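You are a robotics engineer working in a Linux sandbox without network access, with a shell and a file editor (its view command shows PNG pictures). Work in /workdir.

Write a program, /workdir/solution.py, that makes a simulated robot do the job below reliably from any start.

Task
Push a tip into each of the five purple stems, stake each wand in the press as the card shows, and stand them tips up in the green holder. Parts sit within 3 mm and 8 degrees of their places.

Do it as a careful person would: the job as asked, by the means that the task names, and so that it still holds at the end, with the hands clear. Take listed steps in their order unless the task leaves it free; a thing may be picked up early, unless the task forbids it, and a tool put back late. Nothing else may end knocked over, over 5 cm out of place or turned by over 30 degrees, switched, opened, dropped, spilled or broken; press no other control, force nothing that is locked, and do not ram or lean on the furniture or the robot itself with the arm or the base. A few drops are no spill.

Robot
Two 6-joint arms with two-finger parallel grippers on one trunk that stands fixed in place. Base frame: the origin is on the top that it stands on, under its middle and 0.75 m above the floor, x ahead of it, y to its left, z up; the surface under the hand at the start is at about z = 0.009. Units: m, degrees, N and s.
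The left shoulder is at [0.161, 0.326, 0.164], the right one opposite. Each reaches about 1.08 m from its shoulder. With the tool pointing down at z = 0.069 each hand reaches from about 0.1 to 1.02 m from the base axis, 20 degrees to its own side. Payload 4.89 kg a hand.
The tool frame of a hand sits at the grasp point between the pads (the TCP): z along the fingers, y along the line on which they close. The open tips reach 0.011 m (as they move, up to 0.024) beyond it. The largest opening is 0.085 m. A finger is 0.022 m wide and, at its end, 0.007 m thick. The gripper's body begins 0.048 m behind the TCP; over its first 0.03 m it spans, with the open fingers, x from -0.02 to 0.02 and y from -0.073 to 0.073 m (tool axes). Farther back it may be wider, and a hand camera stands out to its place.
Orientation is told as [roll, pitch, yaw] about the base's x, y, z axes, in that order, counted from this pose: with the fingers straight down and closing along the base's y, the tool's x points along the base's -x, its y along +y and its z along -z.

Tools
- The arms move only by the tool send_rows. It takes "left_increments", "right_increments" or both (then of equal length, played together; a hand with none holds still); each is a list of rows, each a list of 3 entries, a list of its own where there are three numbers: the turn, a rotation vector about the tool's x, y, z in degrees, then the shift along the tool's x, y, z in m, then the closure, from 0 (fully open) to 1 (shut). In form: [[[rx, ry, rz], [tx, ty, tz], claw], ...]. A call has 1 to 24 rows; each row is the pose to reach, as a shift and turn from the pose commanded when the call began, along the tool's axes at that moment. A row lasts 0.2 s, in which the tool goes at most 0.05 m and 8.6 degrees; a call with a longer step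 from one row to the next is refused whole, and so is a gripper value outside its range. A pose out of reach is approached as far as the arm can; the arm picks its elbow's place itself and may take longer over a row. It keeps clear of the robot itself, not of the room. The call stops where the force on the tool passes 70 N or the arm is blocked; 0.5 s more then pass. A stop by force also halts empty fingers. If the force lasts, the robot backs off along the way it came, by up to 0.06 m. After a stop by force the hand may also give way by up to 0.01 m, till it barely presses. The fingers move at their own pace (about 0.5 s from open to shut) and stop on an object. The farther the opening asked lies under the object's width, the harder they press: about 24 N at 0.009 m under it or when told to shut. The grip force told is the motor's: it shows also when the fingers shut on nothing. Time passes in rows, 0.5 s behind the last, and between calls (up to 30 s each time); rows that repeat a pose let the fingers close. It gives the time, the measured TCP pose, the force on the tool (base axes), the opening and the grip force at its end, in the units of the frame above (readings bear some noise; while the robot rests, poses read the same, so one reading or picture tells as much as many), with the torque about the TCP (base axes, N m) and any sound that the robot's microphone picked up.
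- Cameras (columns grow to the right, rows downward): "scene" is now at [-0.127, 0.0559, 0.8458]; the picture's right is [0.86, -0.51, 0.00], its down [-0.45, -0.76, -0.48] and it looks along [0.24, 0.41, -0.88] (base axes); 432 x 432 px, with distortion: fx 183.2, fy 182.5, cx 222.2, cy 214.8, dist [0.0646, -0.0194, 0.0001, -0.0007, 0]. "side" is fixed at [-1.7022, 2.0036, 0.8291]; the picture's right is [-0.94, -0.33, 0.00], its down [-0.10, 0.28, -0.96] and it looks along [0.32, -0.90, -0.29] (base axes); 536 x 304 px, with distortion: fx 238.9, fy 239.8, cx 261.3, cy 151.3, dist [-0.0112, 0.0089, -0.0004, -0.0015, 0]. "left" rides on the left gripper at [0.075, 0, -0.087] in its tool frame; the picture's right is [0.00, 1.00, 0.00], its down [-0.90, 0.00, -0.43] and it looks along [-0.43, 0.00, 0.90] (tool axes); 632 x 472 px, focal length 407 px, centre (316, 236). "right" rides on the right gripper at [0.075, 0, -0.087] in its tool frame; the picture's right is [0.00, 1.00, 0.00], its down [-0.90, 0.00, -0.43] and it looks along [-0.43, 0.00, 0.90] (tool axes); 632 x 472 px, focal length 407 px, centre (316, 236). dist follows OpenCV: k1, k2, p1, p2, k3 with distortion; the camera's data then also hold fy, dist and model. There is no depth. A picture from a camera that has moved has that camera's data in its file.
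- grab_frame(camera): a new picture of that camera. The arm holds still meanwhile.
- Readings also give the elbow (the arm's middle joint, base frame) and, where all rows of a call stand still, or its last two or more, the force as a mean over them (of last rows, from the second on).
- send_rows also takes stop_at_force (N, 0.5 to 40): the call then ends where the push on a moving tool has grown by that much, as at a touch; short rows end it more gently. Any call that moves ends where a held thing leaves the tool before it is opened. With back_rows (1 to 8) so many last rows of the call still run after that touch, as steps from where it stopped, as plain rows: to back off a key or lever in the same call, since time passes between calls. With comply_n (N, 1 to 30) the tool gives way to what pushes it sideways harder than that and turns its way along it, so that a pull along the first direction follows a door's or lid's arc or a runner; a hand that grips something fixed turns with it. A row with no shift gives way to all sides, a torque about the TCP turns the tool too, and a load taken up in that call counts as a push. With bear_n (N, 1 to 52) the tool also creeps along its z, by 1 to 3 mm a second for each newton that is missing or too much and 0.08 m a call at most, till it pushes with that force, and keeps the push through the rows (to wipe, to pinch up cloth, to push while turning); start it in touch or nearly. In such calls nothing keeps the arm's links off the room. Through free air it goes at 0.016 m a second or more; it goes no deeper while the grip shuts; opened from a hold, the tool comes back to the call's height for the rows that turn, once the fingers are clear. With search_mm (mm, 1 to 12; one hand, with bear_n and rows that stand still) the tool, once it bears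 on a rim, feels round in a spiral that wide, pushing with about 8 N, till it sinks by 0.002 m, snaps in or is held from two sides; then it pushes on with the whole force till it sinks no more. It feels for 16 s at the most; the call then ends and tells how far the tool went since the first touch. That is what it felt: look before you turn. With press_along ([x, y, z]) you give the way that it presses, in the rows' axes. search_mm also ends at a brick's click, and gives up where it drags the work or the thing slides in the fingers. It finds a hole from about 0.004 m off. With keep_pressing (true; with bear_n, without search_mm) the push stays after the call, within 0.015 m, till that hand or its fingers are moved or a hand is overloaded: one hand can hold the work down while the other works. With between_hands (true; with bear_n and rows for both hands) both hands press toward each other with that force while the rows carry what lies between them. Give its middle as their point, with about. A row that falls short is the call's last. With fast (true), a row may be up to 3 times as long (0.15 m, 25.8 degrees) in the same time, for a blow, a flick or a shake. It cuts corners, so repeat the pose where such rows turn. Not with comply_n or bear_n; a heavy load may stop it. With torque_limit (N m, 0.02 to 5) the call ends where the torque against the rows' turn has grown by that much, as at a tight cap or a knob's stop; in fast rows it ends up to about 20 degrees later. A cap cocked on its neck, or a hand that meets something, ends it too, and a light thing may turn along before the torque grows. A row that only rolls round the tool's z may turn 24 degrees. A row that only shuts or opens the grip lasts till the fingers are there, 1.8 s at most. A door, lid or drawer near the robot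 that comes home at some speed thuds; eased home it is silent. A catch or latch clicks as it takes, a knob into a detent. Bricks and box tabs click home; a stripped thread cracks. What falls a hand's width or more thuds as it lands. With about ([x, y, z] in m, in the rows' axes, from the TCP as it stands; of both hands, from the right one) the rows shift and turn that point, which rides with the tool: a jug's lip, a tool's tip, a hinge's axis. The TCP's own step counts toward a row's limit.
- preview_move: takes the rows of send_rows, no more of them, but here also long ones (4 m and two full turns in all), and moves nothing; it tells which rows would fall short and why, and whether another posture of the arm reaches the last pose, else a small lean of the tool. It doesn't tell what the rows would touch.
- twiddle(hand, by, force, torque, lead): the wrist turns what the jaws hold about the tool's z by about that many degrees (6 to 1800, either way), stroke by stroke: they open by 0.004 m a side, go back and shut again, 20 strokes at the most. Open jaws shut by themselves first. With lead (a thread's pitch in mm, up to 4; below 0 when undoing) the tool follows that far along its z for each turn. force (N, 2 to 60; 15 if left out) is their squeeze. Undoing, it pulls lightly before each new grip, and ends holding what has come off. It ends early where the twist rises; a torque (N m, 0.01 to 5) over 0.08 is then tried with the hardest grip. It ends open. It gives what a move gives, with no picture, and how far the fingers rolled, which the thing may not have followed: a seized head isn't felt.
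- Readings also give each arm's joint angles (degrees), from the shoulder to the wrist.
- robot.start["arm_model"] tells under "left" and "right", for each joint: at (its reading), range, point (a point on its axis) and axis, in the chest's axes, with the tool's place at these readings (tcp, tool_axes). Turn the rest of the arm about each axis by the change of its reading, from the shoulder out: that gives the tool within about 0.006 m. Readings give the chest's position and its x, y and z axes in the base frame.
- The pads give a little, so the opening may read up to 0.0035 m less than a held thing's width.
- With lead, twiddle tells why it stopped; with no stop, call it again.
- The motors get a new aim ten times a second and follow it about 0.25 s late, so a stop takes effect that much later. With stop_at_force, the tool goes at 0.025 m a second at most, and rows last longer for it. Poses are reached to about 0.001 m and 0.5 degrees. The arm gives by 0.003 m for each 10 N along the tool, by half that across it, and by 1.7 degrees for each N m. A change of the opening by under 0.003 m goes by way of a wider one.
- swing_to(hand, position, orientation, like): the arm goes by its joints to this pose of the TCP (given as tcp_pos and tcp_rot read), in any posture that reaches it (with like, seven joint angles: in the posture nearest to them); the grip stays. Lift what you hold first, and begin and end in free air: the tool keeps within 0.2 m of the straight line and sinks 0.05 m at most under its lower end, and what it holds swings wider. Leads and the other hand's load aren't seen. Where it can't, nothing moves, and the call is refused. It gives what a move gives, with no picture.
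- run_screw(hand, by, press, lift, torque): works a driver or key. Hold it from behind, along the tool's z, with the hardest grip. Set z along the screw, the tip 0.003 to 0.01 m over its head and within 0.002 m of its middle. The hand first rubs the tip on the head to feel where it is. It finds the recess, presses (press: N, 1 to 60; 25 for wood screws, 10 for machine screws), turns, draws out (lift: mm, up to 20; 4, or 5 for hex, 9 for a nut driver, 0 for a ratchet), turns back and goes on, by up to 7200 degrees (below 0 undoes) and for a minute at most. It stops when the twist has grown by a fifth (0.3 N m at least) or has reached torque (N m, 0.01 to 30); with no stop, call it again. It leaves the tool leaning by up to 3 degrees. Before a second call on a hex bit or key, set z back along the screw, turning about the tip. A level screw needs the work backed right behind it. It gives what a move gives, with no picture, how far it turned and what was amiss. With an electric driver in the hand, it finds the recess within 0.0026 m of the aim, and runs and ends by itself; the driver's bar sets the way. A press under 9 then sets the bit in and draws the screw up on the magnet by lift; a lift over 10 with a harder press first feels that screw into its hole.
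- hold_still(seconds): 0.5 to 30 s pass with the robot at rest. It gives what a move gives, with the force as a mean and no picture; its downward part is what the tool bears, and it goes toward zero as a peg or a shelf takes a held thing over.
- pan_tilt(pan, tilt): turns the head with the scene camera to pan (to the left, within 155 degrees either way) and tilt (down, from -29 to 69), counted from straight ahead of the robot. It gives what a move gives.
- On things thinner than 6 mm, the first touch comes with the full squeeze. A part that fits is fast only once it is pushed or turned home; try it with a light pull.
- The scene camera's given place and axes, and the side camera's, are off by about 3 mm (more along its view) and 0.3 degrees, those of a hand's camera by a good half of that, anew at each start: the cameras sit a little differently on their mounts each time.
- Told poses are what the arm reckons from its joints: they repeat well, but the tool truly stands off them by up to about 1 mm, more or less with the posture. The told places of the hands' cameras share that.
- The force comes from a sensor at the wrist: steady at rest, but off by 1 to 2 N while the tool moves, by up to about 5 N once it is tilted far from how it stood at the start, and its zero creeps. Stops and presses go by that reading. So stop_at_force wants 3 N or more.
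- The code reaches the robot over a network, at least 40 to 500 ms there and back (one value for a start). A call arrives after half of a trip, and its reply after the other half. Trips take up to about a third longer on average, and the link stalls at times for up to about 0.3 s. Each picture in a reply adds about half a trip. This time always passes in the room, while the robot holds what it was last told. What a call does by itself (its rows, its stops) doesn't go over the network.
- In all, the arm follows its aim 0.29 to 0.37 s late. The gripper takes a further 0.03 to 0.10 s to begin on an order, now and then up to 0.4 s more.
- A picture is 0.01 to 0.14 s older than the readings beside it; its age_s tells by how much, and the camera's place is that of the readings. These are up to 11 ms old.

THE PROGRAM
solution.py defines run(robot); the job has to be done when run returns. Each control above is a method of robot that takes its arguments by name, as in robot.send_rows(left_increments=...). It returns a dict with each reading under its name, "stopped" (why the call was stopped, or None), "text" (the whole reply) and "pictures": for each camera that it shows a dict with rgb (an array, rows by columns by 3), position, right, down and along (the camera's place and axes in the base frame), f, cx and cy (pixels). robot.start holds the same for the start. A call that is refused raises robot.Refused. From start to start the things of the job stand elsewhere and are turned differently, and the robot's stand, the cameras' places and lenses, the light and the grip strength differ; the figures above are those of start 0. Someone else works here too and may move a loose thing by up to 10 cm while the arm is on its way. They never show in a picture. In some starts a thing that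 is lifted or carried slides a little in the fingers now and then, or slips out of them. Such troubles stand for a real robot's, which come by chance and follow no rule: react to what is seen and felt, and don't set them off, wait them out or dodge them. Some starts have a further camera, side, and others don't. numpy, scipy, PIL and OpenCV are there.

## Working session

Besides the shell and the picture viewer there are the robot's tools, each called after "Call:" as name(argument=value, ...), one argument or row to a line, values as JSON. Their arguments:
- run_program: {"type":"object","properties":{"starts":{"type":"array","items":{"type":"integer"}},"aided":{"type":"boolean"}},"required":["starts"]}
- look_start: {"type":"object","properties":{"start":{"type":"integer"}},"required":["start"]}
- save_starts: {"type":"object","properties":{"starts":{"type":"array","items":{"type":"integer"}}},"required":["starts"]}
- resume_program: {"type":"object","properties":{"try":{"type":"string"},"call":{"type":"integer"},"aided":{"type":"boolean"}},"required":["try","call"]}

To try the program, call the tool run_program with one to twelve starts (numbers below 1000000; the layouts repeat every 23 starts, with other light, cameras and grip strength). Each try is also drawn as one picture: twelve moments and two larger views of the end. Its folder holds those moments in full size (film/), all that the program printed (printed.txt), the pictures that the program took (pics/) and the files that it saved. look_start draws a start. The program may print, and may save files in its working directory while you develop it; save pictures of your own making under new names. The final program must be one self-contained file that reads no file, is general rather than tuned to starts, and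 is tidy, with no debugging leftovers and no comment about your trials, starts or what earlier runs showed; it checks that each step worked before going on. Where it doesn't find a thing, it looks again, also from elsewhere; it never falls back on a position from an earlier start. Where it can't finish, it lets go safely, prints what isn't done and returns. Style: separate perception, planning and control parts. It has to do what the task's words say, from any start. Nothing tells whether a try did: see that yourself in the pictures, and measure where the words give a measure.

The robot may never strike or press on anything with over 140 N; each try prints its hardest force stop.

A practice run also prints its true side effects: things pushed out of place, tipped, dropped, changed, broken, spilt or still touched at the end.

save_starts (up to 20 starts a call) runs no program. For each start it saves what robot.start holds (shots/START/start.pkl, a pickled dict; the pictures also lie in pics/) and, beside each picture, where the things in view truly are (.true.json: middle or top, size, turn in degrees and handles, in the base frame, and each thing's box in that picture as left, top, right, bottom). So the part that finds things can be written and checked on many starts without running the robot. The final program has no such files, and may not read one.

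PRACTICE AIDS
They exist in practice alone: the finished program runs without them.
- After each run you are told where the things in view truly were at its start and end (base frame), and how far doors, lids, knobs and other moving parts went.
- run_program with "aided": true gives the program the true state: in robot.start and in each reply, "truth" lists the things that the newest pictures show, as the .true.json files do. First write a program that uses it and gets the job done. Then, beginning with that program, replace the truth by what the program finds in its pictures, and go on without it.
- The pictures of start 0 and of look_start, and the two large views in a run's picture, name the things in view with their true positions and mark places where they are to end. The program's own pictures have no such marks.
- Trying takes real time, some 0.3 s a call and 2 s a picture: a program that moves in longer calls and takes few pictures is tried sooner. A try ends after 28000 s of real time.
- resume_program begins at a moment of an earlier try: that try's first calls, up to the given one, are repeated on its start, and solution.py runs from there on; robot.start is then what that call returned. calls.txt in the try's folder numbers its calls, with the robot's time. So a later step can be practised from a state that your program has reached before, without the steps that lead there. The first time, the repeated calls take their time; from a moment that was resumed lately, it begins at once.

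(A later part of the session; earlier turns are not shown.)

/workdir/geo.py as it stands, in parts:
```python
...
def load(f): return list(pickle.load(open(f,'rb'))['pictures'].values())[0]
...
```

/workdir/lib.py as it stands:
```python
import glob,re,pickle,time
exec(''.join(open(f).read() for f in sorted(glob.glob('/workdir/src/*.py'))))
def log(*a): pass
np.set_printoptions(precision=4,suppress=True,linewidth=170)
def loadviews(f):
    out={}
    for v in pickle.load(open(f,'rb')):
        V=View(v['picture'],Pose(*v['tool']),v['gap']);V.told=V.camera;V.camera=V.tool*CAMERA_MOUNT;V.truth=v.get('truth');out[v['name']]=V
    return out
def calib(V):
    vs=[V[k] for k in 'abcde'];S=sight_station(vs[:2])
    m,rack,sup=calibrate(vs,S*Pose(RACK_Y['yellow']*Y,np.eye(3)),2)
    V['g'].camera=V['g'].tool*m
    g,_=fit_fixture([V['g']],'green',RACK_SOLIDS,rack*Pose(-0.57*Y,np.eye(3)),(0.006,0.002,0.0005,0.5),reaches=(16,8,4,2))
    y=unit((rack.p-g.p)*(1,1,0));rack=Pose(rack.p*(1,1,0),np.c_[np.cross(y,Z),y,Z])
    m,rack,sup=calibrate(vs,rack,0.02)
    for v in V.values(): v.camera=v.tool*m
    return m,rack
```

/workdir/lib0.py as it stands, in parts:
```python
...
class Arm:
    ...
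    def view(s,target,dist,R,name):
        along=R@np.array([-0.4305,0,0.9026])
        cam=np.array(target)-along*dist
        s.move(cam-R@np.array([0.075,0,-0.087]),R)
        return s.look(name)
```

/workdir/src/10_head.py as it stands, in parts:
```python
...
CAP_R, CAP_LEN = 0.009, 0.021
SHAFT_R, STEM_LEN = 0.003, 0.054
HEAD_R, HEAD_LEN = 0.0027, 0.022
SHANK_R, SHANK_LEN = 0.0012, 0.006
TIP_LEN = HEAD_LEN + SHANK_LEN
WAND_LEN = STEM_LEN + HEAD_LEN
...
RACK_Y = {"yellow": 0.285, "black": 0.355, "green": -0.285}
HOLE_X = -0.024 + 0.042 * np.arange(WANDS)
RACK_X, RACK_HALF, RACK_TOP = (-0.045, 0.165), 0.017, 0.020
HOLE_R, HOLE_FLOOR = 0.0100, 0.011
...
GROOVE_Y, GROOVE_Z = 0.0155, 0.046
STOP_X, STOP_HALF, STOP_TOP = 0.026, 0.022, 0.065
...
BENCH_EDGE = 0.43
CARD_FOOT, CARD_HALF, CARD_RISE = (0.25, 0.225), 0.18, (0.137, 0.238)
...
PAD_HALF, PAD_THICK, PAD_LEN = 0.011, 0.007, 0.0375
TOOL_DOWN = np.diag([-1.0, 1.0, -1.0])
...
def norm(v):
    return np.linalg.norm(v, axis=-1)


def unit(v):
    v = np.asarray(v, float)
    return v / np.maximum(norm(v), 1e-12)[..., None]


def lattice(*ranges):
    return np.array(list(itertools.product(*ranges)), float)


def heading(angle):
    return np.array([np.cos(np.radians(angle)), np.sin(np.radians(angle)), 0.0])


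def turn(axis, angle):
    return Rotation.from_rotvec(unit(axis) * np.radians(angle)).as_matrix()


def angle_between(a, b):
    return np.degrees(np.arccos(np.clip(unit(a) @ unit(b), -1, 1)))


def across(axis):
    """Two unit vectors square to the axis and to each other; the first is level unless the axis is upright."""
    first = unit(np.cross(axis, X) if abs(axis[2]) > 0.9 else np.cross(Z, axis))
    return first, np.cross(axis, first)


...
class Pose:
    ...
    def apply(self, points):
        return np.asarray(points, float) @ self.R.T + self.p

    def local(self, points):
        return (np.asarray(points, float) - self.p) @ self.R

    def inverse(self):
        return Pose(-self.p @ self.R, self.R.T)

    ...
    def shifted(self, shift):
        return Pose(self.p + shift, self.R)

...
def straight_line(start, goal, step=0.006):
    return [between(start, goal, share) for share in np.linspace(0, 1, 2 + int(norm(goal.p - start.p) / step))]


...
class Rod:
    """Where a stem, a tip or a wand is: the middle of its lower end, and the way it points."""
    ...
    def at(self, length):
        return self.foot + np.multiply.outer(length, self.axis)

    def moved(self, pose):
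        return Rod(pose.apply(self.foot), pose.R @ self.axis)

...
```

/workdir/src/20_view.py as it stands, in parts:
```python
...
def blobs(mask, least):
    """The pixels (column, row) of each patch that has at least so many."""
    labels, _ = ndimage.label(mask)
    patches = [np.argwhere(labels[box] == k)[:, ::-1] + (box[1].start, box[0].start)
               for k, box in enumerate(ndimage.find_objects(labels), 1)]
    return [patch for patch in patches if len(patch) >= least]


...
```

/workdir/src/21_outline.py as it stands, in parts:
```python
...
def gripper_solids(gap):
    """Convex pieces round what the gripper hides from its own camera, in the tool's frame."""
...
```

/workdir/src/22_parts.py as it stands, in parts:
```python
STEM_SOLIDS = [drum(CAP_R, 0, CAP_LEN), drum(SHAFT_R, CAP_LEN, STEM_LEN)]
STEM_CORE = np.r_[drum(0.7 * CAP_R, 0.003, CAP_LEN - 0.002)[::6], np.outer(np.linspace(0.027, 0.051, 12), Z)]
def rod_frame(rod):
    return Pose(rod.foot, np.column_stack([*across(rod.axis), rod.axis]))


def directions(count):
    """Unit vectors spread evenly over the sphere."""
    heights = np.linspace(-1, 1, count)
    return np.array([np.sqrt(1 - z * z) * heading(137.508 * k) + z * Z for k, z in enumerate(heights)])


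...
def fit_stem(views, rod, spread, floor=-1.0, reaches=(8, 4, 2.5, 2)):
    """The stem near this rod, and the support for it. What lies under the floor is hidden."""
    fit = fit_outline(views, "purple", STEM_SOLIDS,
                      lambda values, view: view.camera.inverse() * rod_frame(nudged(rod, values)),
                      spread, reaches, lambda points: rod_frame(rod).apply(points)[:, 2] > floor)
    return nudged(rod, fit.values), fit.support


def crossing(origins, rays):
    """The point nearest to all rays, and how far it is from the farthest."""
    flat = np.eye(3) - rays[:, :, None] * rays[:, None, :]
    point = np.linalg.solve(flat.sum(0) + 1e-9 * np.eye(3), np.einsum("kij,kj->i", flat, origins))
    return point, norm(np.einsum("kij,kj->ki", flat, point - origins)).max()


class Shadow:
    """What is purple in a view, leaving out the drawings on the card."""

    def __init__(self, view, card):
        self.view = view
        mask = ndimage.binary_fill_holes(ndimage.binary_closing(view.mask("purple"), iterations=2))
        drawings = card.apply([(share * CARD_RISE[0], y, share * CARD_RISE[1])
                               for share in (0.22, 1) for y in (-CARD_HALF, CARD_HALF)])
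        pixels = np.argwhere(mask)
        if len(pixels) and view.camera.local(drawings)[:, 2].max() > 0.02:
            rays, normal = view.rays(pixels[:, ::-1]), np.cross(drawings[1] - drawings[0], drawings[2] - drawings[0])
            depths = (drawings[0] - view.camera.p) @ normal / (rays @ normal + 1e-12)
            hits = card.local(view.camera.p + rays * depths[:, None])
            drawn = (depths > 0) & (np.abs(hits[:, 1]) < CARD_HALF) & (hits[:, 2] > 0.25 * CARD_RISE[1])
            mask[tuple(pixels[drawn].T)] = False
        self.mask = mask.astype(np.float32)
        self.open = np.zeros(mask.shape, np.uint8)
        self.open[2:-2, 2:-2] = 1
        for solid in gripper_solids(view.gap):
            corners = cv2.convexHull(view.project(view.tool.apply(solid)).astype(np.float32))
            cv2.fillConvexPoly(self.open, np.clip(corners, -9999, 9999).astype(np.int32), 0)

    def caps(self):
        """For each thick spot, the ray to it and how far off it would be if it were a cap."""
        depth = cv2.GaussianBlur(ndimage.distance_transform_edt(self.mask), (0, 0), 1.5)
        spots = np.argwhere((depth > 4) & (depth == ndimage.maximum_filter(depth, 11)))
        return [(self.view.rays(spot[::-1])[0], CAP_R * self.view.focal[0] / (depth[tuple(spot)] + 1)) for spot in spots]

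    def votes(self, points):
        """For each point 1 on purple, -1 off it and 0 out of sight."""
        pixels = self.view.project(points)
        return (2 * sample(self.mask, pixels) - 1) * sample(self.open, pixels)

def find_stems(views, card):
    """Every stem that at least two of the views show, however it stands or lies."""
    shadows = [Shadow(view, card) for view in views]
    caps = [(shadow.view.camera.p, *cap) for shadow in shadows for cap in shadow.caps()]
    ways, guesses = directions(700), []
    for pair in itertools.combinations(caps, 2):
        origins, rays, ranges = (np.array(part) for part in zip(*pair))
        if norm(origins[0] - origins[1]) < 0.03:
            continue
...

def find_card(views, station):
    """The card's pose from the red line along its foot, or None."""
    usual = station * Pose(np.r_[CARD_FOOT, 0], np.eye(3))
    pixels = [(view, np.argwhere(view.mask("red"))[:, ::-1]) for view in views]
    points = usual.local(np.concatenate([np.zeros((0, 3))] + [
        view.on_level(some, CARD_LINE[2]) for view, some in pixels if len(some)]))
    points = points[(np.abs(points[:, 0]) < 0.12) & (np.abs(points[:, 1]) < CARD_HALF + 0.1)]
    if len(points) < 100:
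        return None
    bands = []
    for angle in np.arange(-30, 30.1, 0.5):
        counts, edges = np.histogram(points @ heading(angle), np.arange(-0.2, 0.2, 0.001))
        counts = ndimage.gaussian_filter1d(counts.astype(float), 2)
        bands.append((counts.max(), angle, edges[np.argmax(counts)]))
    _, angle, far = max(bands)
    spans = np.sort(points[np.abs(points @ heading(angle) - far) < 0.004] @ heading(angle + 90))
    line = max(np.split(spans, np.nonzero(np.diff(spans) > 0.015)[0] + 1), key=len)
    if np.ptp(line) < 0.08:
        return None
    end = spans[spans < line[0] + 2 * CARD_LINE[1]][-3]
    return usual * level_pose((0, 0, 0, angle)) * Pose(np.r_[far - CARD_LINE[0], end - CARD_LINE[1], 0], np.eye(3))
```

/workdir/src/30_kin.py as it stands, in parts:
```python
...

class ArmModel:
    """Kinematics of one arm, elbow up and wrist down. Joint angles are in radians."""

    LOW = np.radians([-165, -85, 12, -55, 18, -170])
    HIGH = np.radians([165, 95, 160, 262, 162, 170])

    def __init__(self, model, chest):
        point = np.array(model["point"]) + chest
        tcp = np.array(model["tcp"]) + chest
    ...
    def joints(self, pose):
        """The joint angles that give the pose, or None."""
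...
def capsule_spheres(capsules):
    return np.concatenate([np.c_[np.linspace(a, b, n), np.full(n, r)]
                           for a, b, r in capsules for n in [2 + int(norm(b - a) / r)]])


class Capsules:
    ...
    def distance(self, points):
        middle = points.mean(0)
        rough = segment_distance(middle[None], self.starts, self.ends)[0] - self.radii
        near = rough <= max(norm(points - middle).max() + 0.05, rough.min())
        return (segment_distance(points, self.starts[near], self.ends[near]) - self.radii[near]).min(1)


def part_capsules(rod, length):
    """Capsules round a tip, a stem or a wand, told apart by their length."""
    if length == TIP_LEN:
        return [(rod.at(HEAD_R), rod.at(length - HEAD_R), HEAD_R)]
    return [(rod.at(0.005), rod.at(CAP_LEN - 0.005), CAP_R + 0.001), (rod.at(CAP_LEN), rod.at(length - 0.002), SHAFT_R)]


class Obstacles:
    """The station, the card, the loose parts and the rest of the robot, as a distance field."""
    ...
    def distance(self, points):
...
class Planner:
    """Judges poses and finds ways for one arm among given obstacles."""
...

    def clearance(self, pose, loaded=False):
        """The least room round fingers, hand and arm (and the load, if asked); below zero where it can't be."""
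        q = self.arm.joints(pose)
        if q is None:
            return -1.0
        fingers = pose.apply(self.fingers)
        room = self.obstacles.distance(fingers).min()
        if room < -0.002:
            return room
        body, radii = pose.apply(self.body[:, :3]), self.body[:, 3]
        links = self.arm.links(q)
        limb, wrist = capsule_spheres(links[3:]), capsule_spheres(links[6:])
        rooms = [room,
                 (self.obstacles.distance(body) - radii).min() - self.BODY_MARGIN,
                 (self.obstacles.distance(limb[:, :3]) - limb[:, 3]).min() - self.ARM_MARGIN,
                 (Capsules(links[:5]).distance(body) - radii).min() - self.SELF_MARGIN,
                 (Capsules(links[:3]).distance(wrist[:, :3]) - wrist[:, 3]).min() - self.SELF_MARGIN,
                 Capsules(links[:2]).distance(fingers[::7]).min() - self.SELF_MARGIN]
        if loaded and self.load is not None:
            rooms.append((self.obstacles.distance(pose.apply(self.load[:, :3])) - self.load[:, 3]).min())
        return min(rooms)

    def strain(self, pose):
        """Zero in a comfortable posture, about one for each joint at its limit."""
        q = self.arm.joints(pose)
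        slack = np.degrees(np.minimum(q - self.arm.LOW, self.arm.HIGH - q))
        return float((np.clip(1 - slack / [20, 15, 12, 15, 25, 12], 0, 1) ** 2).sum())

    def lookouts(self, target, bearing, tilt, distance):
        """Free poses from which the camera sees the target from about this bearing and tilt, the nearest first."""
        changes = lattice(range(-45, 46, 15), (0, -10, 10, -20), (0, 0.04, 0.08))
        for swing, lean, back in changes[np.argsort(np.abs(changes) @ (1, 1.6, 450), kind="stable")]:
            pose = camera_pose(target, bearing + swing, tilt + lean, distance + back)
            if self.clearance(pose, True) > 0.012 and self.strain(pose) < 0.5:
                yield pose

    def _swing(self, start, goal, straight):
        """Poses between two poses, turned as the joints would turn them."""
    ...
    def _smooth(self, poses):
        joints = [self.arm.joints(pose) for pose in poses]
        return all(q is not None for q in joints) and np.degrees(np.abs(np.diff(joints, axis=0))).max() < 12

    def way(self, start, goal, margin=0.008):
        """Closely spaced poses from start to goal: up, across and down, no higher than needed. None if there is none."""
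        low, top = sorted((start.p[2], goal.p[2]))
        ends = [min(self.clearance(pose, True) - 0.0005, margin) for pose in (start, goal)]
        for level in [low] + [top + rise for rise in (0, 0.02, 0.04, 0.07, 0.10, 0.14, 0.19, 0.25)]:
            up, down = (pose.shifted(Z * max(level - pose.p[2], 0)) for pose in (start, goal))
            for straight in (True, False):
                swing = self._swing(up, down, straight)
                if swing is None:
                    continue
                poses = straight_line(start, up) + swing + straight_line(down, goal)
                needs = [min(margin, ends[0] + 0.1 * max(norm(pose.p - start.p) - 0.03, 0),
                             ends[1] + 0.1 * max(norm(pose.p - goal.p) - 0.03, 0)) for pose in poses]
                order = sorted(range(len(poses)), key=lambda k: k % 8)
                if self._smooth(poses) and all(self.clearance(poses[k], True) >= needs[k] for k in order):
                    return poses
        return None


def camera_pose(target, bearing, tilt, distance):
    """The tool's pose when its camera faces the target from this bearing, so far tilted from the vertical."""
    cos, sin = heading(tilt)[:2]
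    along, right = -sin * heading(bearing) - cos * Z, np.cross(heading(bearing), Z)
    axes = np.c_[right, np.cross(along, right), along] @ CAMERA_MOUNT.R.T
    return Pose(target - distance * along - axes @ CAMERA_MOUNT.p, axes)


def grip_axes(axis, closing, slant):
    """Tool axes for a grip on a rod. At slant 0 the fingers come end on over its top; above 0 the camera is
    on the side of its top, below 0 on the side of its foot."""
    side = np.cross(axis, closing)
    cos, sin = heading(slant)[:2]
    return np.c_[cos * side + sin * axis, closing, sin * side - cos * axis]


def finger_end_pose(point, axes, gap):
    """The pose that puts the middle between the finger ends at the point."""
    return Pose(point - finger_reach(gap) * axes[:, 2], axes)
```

```bash
cd /workdir && python3 - <<'E'
s=open('/workdir/src/22_parts.py').read()
a=s.index('class Shadow');b=s.index('    def caps')
s=s[:a]+'''class Shadow:
    """What is purple in a view, leaving out the drawings on the card."""

    def __init__(self, view, card):
        self.view = view
        mask = ndimage.binary_closing(view.mask("purple"), iterations=2)
        for patch in blobs(ndimage.binary_fill_holes(mask) & ~mask, 1):
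            mask[patch[:, 1], patch[:, 0]] = np.median(view.rgb[patch[:, 1], patch[:, 0]]) < 50
        self.mask = mask.astype(np.float32)
        self.open = np.zeros(mask.shape, np.uint8)
        self.open[2:-2, 2:-2] = 1
        self.hide(view.tool, gripper_solids(view.gap))
        self.hide(card, [np.array([(share * CARD_RISE[0], y, share * CARD_RISE[1])
                                   for share in np.linspace(0.25, 1, 12)
                                   for y in np.linspace(-CARD_HALF, CARD_HALF, 20)])])

    def hide(self, pose, solids):
        for solid in solids:
            seen = self.view.camera.local(pose.apply(solid))
            pixels = self.view.pixels(seen[seen[:, 2] > 0.01])
            if len(pixels) > 2:
                cv2.fillConvexPoly(self.open, cv2.convexHull(np.round(pixels).astype(np.int32)), 0)

'''+s[b:]
a=s.index('def find_stems');b=s.index('def find_card')
s=s[:a].rstrip()+'''

    def vote(self, rod):
        return self.votes(rod_frame(rod).apply(STEM_CORE)).mean()


def guess_stems(shadows):
    """Rods where two views agree on a cap, each pointing the way that is most purple."""
    caps = [(shadow.view.camera.p, *cap) for shadow in shadows for cap in shadow.caps()]
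    ways = directions(700)
    for pair in itertools.combinations(caps, 2):
        origins, rays, ranges = (np.array(part) for part in zip(*pair))
        if norm(origins[0] - origins[1]) < 0.03:
            continue
        middle, miss = crossing(origins, rays)
        sizes = norm(middle - origins) / ranges
        if miss < 0.003 and 0 < middle[2] < 0.12 and sizes.min() > 0.55 and sizes.max() < 1.7:
            shafts = middle + ways[:, None] * np.linspace(0.014, 0.041, 10)[:, None]
            scores = sum(shadow.votes(shafts).mean(1) for shadow in shadows)
            axis = ways[np.argmax(np.where(shafts[:, -1, 2] > -0.002, scores, -np.inf))]
            yield Rod(middle - CAP_LEN / 2 * axis, axis)


def find_stems(views, card):
    """Every stem that at least two of the views show, however it stands or lies."""
    shadows = [Shadow(view, card) for view in views]

    def votes(rod):
        return np.array([shadow.vote(rod) for shadow in shadows])

    stems = []
    for guess in sorted(guess_stems(shadows), key=lambda rod: -votes(rod).sum()):
        if votes(guess).sum() < 0.7:
            continue
        rod, support = fit_stem(list(itertools.compress(views, votes(guess) > 0)), guess, (0.003,) * 3 + (10,) * 3)
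        log("   stem?", rod.foot.round(4), rod.axis.round(2), round(support, 2), votes(rod).round(1))  # dev
        if support > 0.45 and (votes(rod) > 0.3).sum() >= 2 and votes(rod).sum() > 1:
            stems.append(rod)
            for shadow in shadows:
                shadow.hide(rod_frame(rod), STEM_SOLIDS)
    return stems


'''+s[b:]
open('/workdir/src/22_parts.py','w').write(s)

s=open('/workdir/src/30_kin.py').read()
a=s.index('    def clearance');b=s.index('    def strain')
s=s[:a]+'''    def rooms(self, pose):
        """The least room round the fingers, and round the rest of hand and arm; below zero where it can't be."""
        q = self.arm.joints(pose)
        if q is None:
            return -1.0, -1.0
        body, radii = pose.apply(self.body[:, :3]), self.body[:, 3]
        room = (self.obstacles.distance(body) - radii).min() - self.BODY_MARGIN
        if room < -0.004:
            return room, room
        fingers, links = pose.apply(self.fingers), self.arm.links(q)
        limb, wrist = capsule_spheres(links[3:]), capsule_spheres(links[6:])
        return self.obstacles.distance(fingers).min(), min(
            room,
            (self.obstacles.distance(limb[:, :3]) - limb[:, 3]).min() - self.ARM_MARGIN,
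            (Capsules(links[:5]).distance(body) - radii).min() - self.SELF_MARGIN,
            (Capsules(links[:3]).distance(wrist[:, :3]) - wrist[:, 3]).min() - self.SELF_MARGIN,
            Capsules(links[:2]).distance(fingers[::7]).min() - self.SELF_MARGIN)

    def load_room(self, pose):
        if self.load is None:
            return np.inf
        return (self.obstacles.distance(pose.apply(self.load[:, :3])) - self.load[:, 3]).min()

    def clearance(self, pose):
        return min(*self.rooms(pose), self.load_room(pose))

'''+s[b:]
s=s.replace('clearance(pose, True)','clearance(pose)').replace('clearance(poses[k], True)','clearance(poses[k])')
s=s.replace('''    def lookouts(''','''    def cost(self, pose, rise):
        """How awkward it is to come down to the pose from so far above it; infinite where that can't be done."""
        rooms, strain = np.full(2, np.inf), 0.0
        for share in (0, 1, 0.25, 0.6):
            stop = raised(pose, share * rise)
            rooms = np.minimum(rooms, self.rooms(stop))
            if rooms.min() < 0.001:
                return np.inf
            strain = max(strain, self.strain(stop))
        return 1.5 * (np.clip(1 - rooms / (0.005, 0.008), 0, 1) ** 2).sum() + strain

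    def travel(self, start, goal):
        """The cost of the joints' way between two poses."""
        q0, q1 = self.arm.joints(start), self.arm.joints(goal)
        return 0.0 if q0 is None else 0.1 * norm(q1 - q0)

    def lookouts(''')
s=s.replace('def camera_pose','''def raised(pose, rise):
    """The pose so far above this one that a part between the fingers stays between them."""
    return pose.shifted(rise * unit(Z - pose.R[2, 1] * pose.R[:, 1]))


def camera_pose''')
open('/workdir/src/30_kin.py','w').write(s)
E
cat > src/31_grips.py <<'E'
@dataclass(frozen=True)
class Grip:
    """How the fingers hold a rod: their slant, and how far along and beyond its axis the middle of their ends is."""
    slant: float
    along: float
    beyond: float
    width: float
    opening: float
    cost: float = 0.0

    def pose(self, rod, closing):
        point = rod.at(self.along) + np.sign(self.slant) * self.beyond * np.cross(rod.axis, closing)
        return finger_end_pose(point, grip_axes(rod.axis, closing, self.slant), self.width)

    def poses(self, rod, rolls=(0, -12, 12)):
        """The grip from all round an upright rod, or from above a lying one."""
        angles = range(0, 360, 15) if rod.lean < 30 else [side + roll for side in (0, 180) for roll in rolls]
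        poses = [self.pose(rod, turn(rod.axis, angle) @ across(rod.axis)[0]) for angle in angles]
        return [pose for pose in poses if pose.R[2, 2] < 0.01]

    @property
    def bare(self):
        """How much of the rod's foot the fingers leave free."""
        return self.along - PAD_HALF * abs(heading(self.slant)[1])


def shaft_grips(rod, length):
    """Grips on the shaft with which a stem or a wand can be stood in a hole."""
    slants, best = ((0, 15, 30, 45, 60), 0) if rod.lean < 30 else ((15, 25, 35, 45, 55, 65, 75), rod.lean / 2)
    return [Grip(side * slant, 0.036, min(0.004 * heading(slant)[1], 0.0065 - PAD_HALF * heading(slant)[0])
                 if rod.lean > 60 else 0.002 * heading(slant)[1], 2 * SHAFT_R, opening,
                 abs(slant - best) / 50 + 0.1 * (side < 0) + cost)
            for slant in slants for side in ((1, -1) if slant else (1,)) for opening, cost in ((0.021, 0), (0.013, 0.6))]


def cap_grips(slants):
    """Grips on the cap that keep the fingers off the trigger while the wand lies in the press."""
    grips = []
    for slant in slants:
        cos, sin = heading(slant)[:2]
        start, corner = (0.0138, 0.0182) if slant >= 60 else (0.0145, 0.007 / cos)
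        ahead = corner - PAD_HALF
        grips.append(Grip(slant, start + ahead * sin, ahead * cos, 2 * CAP_R, 0.028, abs(slant - 60) / 60))
    return grips


def loose_grips():
    """Any grip with which a stem or a wand can be taken out of a tight spot."""
    return [Grip(side * slant, along, 0.006 - PAD_HALF * abs(heading(slant)[0]), width, width + 0.008,
                 abs(slant - 90) / 50 + cost)
            for slant in (90, 75, 105, 60, 120, 45, 135) for side in (1, -1)
            for along, width, cost in ((CAP_LEN / 2, 2 * CAP_R, 0), (0.036, 2 * SHAFT_R, 0.2), (0.050, 2 * SHAFT_R, 0.6))]


def tip_grips(rod):
    """Grips on a tip's head that leave its shank free."""
    if rod.lean < 30:
        return [Grip(slant, 0.015, 0.002 * abs(heading(slant)[1]), 2 * HEAD_R, 0.018, abs(slant) / 40 + 0.2 * (slant < 0))
                for slant in (0, 15, -15, 30, -30, 45)]
    return [Grip(side * slant, 0.014 + 0.008 * heading(slant)[0], 0.0015 - PAD_HALF * heading(slant)[0], 2 * HEAD_R, 0.016,
                 (85 - slant) / 30 + 0.2 * (side < 0)) for slant in (85, 75, 65, 55, 45) for side in (1, -1)]


@dataclass(frozen=True, eq=False)
class Transfer:
    """How a part is moved: the grip, the tool's poses at both ends, and where the part is let go."""
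    grip: Grip
    pick: Pose
    place: Pose
    target: Rod
    cost: float


def plan_transfer(arm, obstacles, start, rod, grips, targets):
    """The easiest transfer of the rod to one of the targets, or None. targets(grip) gives pairs of rod and cost."""
    best = Transfer(None, None, None, None, np.inf)
    for grip in sorted(grips, key=lambda grip: grip.cost):
        if grip.cost + 0.3 >= best.cost:
            break
        planner = Planner(arm, obstacles, grip.opening)
        picks = [(cost + grip.cost + 0.5 * planner.travel(start, pose), pose)
                 for pose in grip.poses(rod) for cost in [planner.cost(pose, HOVER)] if cost < best.cost]
        least = min((cost for cost, _ in picks), default=np.inf)
        for target, extra in targets(grip):
            for place in grip.poses(target) if least + extra < best.cost else ():
                cost = extra + planner.cost(place, HOVER)
                for pick_cost, pick in picks if least + cost < best.cost else ():
                    total = cost + pick_cost + planner.travel(pick, place)
                    if total < best.cost:
                        best = Transfer(grip, pick, place, target, total)
    return best if best.grip else None


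@dataclass(eq=False)
class Part:
    rod: Rod
    length: float
    staked: bool = False
    lost: bool = False
    setbacks: int = 0


class World:
    """What is known of the station and the parts."""

    def __init__(self, arm, station, body):
        self.arm, self.body = arm, body
        self.station, self.card = station, station * Pose(np.r_[CARD_FOOT, 0] - 0.04 * X, np.eye(3))
        self.stems, self.tips = [], []

    def rack(self, colour):
        return self.station * Pose(RACK_Y[colour] * Y, np.eye(3))

    def holes(self, colour):
        """Where parts stand in the rack."""
        floor = RACK_TOP - SHANK_LEN if colour == "black" else HOLE_FLOOR
        return [Rod(self.rack(colour).apply((x, 0, floor)), Z) for x in HOLE_X]

    def groove(self):
        """Where a wand lies in the press."""
        return Rod(np.array([STOP_X - WAND_LEN, GROOVE_Y, GROOVE_Z]), X).moved(self.station)

    def stands_in(self, part, colour):
        return not part.lost and part.rod.lean < 6 and any(
            norm(part.rod.foot - hole.foot) < 0.003 for hole in self.holes(colour))

    def capsules(self, without=None):
        return [capsule for part in self.stems + self.tips if part is not without and not part.lost
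                for capsule in part_capsules(part.rod, part.length)]

    def obstacles(self, without=None):
        return Obstacles(self.station, self.card, self.body + self.capsules(without))

    def free_holes(self, colour, without=None):
        others = Capsules(self.body + self.capsules(without))
        return [hole for hole in self.holes(colour) if others.distance(hole.at([0.012, 0.025])).min() > CAP_R + 0.002]

    def plan(self, start, part, grips, targets):
        return plan_transfer(self.arm, self.obstacles(part), start, part.rod, grips, targets)

    def plan_standing(self, start, part, holes):
        """A transfer that stands the stem or wand in one of the holes, rather an early one."""
        def targets(grip):
            short = max(RACK_TOP - HOLE_FLOOR + 0.0015 - grip.bare, 0.0015)
            return [(Rod(hole.at(short), Z), 0.25 * k) for k, hole in enumerate(holes)]

        in_press = norm(part.rod.foot - self.groove().foot) < 0.012 and part.rod.axis @ self.groove().axis > 0.95
        grips = cap_grips((60, 55, 50, 45, 40)) if in_press else shaft_grips(part.rod, part.length)
        return self.plan(start, part, grips, targets)

    def plan_laying(self, start, part):
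        """A transfer that lays the wand in the groove, a little short of the stop and above the trigger."""
        groove = self.groove()
        target = Rod(groove.at(-0.003) + 0.0015 * Z, groove.axis)
        return self.plan(start, part, cap_grips((60, 65)), lambda grip: [(target, 0)])

    def plan_tipping(self, start, tip, stem):
        target = Rod(stem.rod.at(STEM_LEN - SHANK_LEN), Z)
        return self.plan(start, tip, tip_grips(tip.rod), lambda grip: [(target, 0)])

    def clear_spots(self, part):
        """Places on the bench where the part can lie with room round it, the roomiest first."""
        obstacles, spots = self.obstacles(part), []
        foot = Capsules([(self.arm.base * (1, 1, 0), self.arm.base, 0.16)])
        for x, y, angle in lattice(np.arange(-0.16, 0.23, 0.02), np.arange(0.18, BENCH_EDGE - 0.04, 0.02), range(0, 360, 30)):
            rod = Rod(np.array([x, y, CAP_R + 0.001]) - 0.015 * heading(angle), heading(angle)).moved(self.station)
            points = rod.at(np.linspace(0, part.length, 5)) + 0.014 * Z
            room = min(obstacles.distance(points).min(), foot.distance(points).min())
            if room > 0.022:
                spots.append((obstacles.distance(rod.at([0.06, 0.09]) + 0.07 * Z).min(), rod))
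        return [rod for _, rod in sorted(spots, key=lambda spot: -spot[0])]

    def plan_freeing(self, start, part, holes):
        """A transfer that lays the part where it can be taken up for one of the holes."""
        obstacles, spots = self.obstacles(part), []
        for rod in self.clear_spots(part)[:150]:
            if len(spots) < 6 and all(angle_between(rod.axis, spot.axis) > 20 for spot, _ in spots):
                grips = [grip for grip in shaft_grips(rod, part.length) if grip.cost < 0.15]
                onward = plan_transfer(self.arm, obstacles, start, rod, grips, lambda grip: [(hole, 0) for hole in holes])
                if onward:
                    spots.append((rod, onward.cost))
        return self.plan(start, part, loose_grips(), lambda grip: spots)


E
python3 - <<'E'
s=open('/workdir/src/30_kin.py').read()
s=s.replace('''class ArmModel:''','''HOVER = 0.045  # how far above a part the hand stops to look at it


class ArmModel:''')
open('/workdir/src/30_kin.py','w').write(s)
E
cat > t_plan.py <<'E'
from lib import *
import sys
A=ArmModel(pickle.load(open('shots/0/start.pkl','rb'))['arm_model']['left'],np.array([0,0,0.164]))
BODY=[((0,0,0),(0,0,0.2),0.06),((-0.06,0,0),(-0.1,0,0.85),0.07)]
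def desc(W,t): return 'NONE' if t is None else 's%d/c%.1f/h%d'%(t.grip.slant,t.cost,round((W.station.local(t.target.foot)[0]+0.024)/0.042))
def sim(W,rest=True):
    cur=Pose(np.array([0.35,0.6,0.3]),TOOL_DOWN);W.tips=[Part(h,TIP_LEN) for h in W.holes('black')]
    def do(p,t):
        nonlocal cur
        print(desc(W,t),end=' ')
        if t is None: return
        P=Planner(A,W.obstacles(),t.grip.opening)
        if not P.way(cur,raised(t.pick,HOVER)): print('NOWAY1',end=' ')
        P=Planner(A,W.obstacles(p),t.grip.width,part_capsules(p.rod.moved(t.pick.inverse()),p.length))
        if not P.way(t.pick.shifted(0.03*Z),t.place.shifted(0.03*Z)): print('NOWAY2',end=' ')
        cur=raised(t.place,HOVER);p.rod=t.target
    def seat(p,c): p.rod=min(W.holes(c),key=lambda h:norm(h.foot-p.rod.foot))
    t0=time.time();print('  stems',end=' ')
    for p in sorted(W.stems,key=lambda p:p.rod.lean):
        t=W.plan_standing(cur,p,W.free_holes('yellow',p))
        if t is None:
            print('FREE',end=':');do(p,W.plan_freeing(cur,p,W.free_holes('yellow',p)));t=W.plan_standing(cur,p,W.free_holes('yellow',p))
        do(p,t)
        if t: seat(p,'yellow')
        else: print(W.station.local(p.rod.foot),p.rod.axis,end='');p.rod=W.free_holes('yellow',p)[0]
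    print('%.0fs'%(time.time()-t0))
    if not rest: return
    t0=time.time();print('  tips',end=' ');W.stems.sort(key=lambda p:p.rod.foot[0])
    for p,tip in list(zip(W.stems,W.tips))[::-1]:
        do(tip,W.plan_tipping(cur,tip,p));W.tips.remove(tip);p.length=WAND_LEN
    print('%.0fs'%(time.time()-t0));t0=time.time();print('  wands',end=' ')
    for p in W.stems[::-1]:
        t=W.plan_laying(cur,p)
        if t is None:
            print('MOVE',end=':');do(p,W.plan_standing(cur,p,W.free_holes('yellow')[::-1]));seat(p,'yellow');t=W.plan_laying(cur,p)
        do(p,t);p.rod=W.groove();do(p,W.plan_standing(cur,p,W.free_holes('green',p)));seat(p,'green');print('|',end=' ')
    print('%.0fs'%(time.time()-t0))
if __name__=='__main__':
  for s in (0,2,4):
    V=loadviews('runs/012_start%d/survey.pkl'%s)
    m,rack=calib(V);vs=[V[k] for k in 'abcde']
    W=World(A,rack*Pose(-0.285*Y,np.eye(3)),BODY);W.card=find_card(vs,W.station)
    W.stems=[Part(r,STEM_LEN) for r in find_stems(vs,W.card)];print(s,len(W.stems));sim(W)
E
python3 t_plan.py
```

```text
0 5
  stems s0/c0.1/h0 s0/c0.1/h1 s0/c0.0/h2 s0/c0.1/h3 s45/c0.8/h4 3s
  tips s0/c0.1/h4 s0/c0.0/h3 s0/c0.0/h2 s0/c0.1/h1 s0/c0.1/h0 3s
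  wands s65/c1.2/h-1 s60/c0.8/h0 | s65/c1.2/h-1 s60/c0.8/h1 | s65/c1.2/h-1 s60/c0.8/h2 | s65/c1.2/h-1 s55/c1.4/h3 | s65/c1.3/h-1 NOWAY1 s45/c1.5/h4 | 9s
2 5
  stems s15/c0.7/h0 s15/c0.4/h1 s-55/c1.2/h2 s45/c0.6/h3 FREE:NONE NONE [-0.07    0.2747  0.0092] [-0.9548 -0.2972 -0.0098]5s
  tips s0/c0.1/h4 s0/c0.1/h3 s0/c0.6/h2 s15/c0.5/h1 s30/c1.0/h0 2s
  wands s65/c1.2/h-1 s60/c0.9/h0 | s65/c1.3/h-1 s60/c0.9/h1 | s65/c1.3/h-1 s55/c1.5/h2 NOWAY2 | s65/c1.3/h-1 NOWAY1 NOWAY2 s50/c1.5/h3 | s60/c1.4/h-1 s45/c1.7/h4 | 8s
4 5
  stems s0/c0.1/h0 s0/c0.1/h1 s0/c0.0/h2 s0/c0.1/h3 s15/c0.5/h4 4s
  tips s0/c0.1/h4 s0/c0.1/h3 s0/c0.1/h2 s0/c0.1/h1 s0/c0.1/h0 3s
  wands s65/c1.3/h-1 s60/c0.9/h0 | s65/c1.3/h-1 s60/c0.9/h1 | s65/c1.3/h-1 s60/c0.9/h2 | s65/c1.3/h-1 s55/c1.8/h3 | s65/c1.3/h-1 s50/c2.0/h4 | 8s
```

```bash
cd /workdir && python3 - <<'E'
s=open('/workdir/src/30_kin.py').read()
a=s.index('    def way(');b=s.index('def raised')
s=s[:a]+'''    def _free(self, poses, margin):
        return all(self.clearance(poses[k]) >= margin for k in sorted(range(len(poses)), key=lambda k: k % 8))

    def way(self, start, goal):
        """Closely spaced poses from start to goal: up, across and down, no higher than needed. None if there is none."""
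        low, top = sorted((start.p[2], goal.p[2]))
        leaving = min(self.clearance(start) - 0.001, 0.0)
        levels = [low] + [top + rise for rise in (0, 0.02, 0.04, 0.07, 0.10, 0.14, 0.19, 0.25)]
        for margin, level, straight in itertools.product((0.009, 0.004), levels, (True, False)):
            up, down = (raised(pose, max(level - pose.p[2], 0)) for pose in (start, goal))
            swing = self._swing(up, down, straight) if self._free([up, down], margin) else None
            if swing is None:
                continue
            rising, sinking = straight_line(start, up), straight_line(down, goal)
            if (self._free(swing, margin) and self._smooth(rising + swing + sinking)
                    and self._free(rising, leaving) and self._free(sinking, -0.001)):
                return rising + swing + sinking
        return None


'''+s[b:]
open('/workdir/src/30_kin.py','w').write(s)
E
python3 - <<'E'
from t_plan import *
import json
for s in (2,5,11,15):
    T={}
    for f in glob.glob('shots/%d/pics/*.true.json'%s):
        for t in json.load(open(f))['things']:
            if t['name']=='purple stem':T[tuple(t['centre'])]=t['yaw']
    print(s,T)
V=loadviews('runs/012_start2/survey.pkl')
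m,rack=calib(V);vs=[V[k] for k in 'abcde']
W=World(A,rack*Pose(-0.285*Y,np.eye(3)),BODY);W.card=find_card(vs,W.station)
W.stems=[Part(r,STEM_LEN) for r in find_stems(vs,W.card)];W.tips=[Part(h,TIP_LEN) for h in W.holes('black')]
p=min(W.stems,key=lambda p:p.rod.foot[0]);O=W.obstacles(p);res=[]
for g in loose_grips():
    P=Planner(A,O,g.opening)
    for roll in (0,-12,12,-25,25):
        for pose in g.poses(p.rod,(roll,)):
            r=np.min([P.rooms(raised(pose,h)) for h in (0,0.02,0.045)],axis=0)
            res.append((round(min(r),4),r,g.slant,g.along,roll))
for r in sorted(res,key=lambda r:-r[0])[:12]: print(r)
E
```

```text
2 {(0.33, 0.285, 0.027): -170.0, (0.314, 0.306, 0.009): -72.0, (0.267, 0.454, 0.027): 0.0, (0.154, 0.337, 0.009): 107.0, (0.36, 0.492, 0.009): 178.0}
5 {(0.443, 0.454, 0.027): 11.0, (0.225, 0.316, 0.027): 94.0, (0.484, 0.321, 0.027): -90.0, (0.331, 0.258, 0.027): -59.0, (0.444, 0.32, 0.027): 72.0}
11 {(0.445, 0.275, 0.027): -45.0, (0.355, 0.453, 0.027): 1.0, (0.337, 0.272, 0.027): -115.0, (0.464, 0.465, 0.027): 68.0}
15 {(0.178, 0.303, 0.027): 62.0, (0.474, 0.345, 0.009): -65.0, (0.309, 0.281, 0.027): 3.0, (0.446, 0.308, 0.027): -77.0}
(np.float64(0.0021), array([0.0034, 0.0021]), 135, 0.0105, 0)
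(np.float64(-0.0026), array([-0.0026, -0.0026]), -105, 0.05, -25)
(np.float64(-0.0047), array([-0.0047, -0.0047]), -135, 0.0105, 12)
(np.float64(-0.0101), array([-0.0101, -0.0101]), 135, 0.0105, -12)
(np.float64(-0.0101), array([-0.0101, -0.0101]), -135, 0.0105, -12)
(np.float64(-0.0118), array([-0.0118, -0.0118]), 120, 0.0105, -12)
(np.float64(-0.0118), array([-0.0118, -0.0118]), -120, 0.0105, -12)
(np.float64(-0.0118), array([-0.0006, -0.0118]), 135, 0.0105, 12)
(np.float64(-0.0132), array([-0.0132, -0.0132]), -120, 0.05, -12)
(np.float64(-0.0136), array([-0.0136, -0.0136]), 120, 0.05, -25)
(np.float64(-0.0136), array([-0.0136, -0.0136]), -120, 0.05, -25)
(np.float64(-0.0136), array([-0.0104, -0.0136]), -135, 0.0105, 25)
```

```bash
cd /workdir && python3 - <<'E'
from t_plan import *
V=loadviews('runs/012_start2/survey.pkl')
m,rack=calib(V);vs=[V[k] for k in 'abcde']
W=World(A,rack*Pose(-0.285*Y,np.eye(3)),BODY);W.card=find_card(vs,W.station)
W.stems=[Part(r,STEM_LEN) for r in find_stems(vs,W.card)];W.tips=[Part(h,TIP_LEN) for h in W.holes('black')]
p=min(W.stems,key=lambda p:p.rod.foot[0]);O=W.obstacles(p);res=[]
A.LOW=A.LOW-9;A.HIGH=A.HIGH+9
for g in loose_grips():
    if g.along>0.02 or abs(g.slant)<100: continue
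    P=Planner(A,O,g.opening)
    for pose in g.poses(p.rod,(0,)):
        q=A.joints(pose)
        if q is None: print(g.slant,None);continue
        links=A.links(q);body=pose.apply(P.body[:,:3]);wr=capsule_spheres(links[6:])
        print(g.slant,np.degrees(q).round(),np.array(P.rooms(pose)),np.array([(Capsules([l]).distance(body)-P.body[:,3]).min() for l in links[:5]]),np.array([(Capsules([l]).distance(wr[:,:3])-wr[:,3]).min() for l in links[:3]]))
E
```

```text
105 [ 28. -54. 163.  95.  93. -11.] [ 0.0036 -0.0746] [ 0.0142 -0.0626 -0.0481  0.3645  0.1057] [0.0633 0.0073 0.0125]
-105 [ 28. -54. 163.  95.  93. 169.] [ 0.0036 -0.0403] [ 0.0305 -0.0283 -0.0171  0.398   0.1057] [0.0633 0.0073 0.0125]
120 [ 25. -26. 157. 102.  94.  -6.] [ 0.0035 -0.0396] [ 0.0321 -0.0276 -0.0166  0.3794  0.1047] [0.0997 0.0567 0.0454]
-120 [ 25. -26. 157. 102.  94. 174.] [ 0.0035 -0.0012] [0.0455 0.0108 0.0215 0.4102 0.1047] [0.0997 0.0567 0.0454]
135 [ 23.  -7. 150.  99.  94.  -4.] [0.0034 0.0021] [0.0561 0.0141 0.0245 0.3748 0.1042] [0.1351 0.1017 0.0858]
-135 [ 23.  -7. 150.  99.  94. 176.] [ 0.0034 -0.0024] [0.0561 0.0459 0.0562 0.4065 0.1042] [0.1351 0.1017 0.0858]
```

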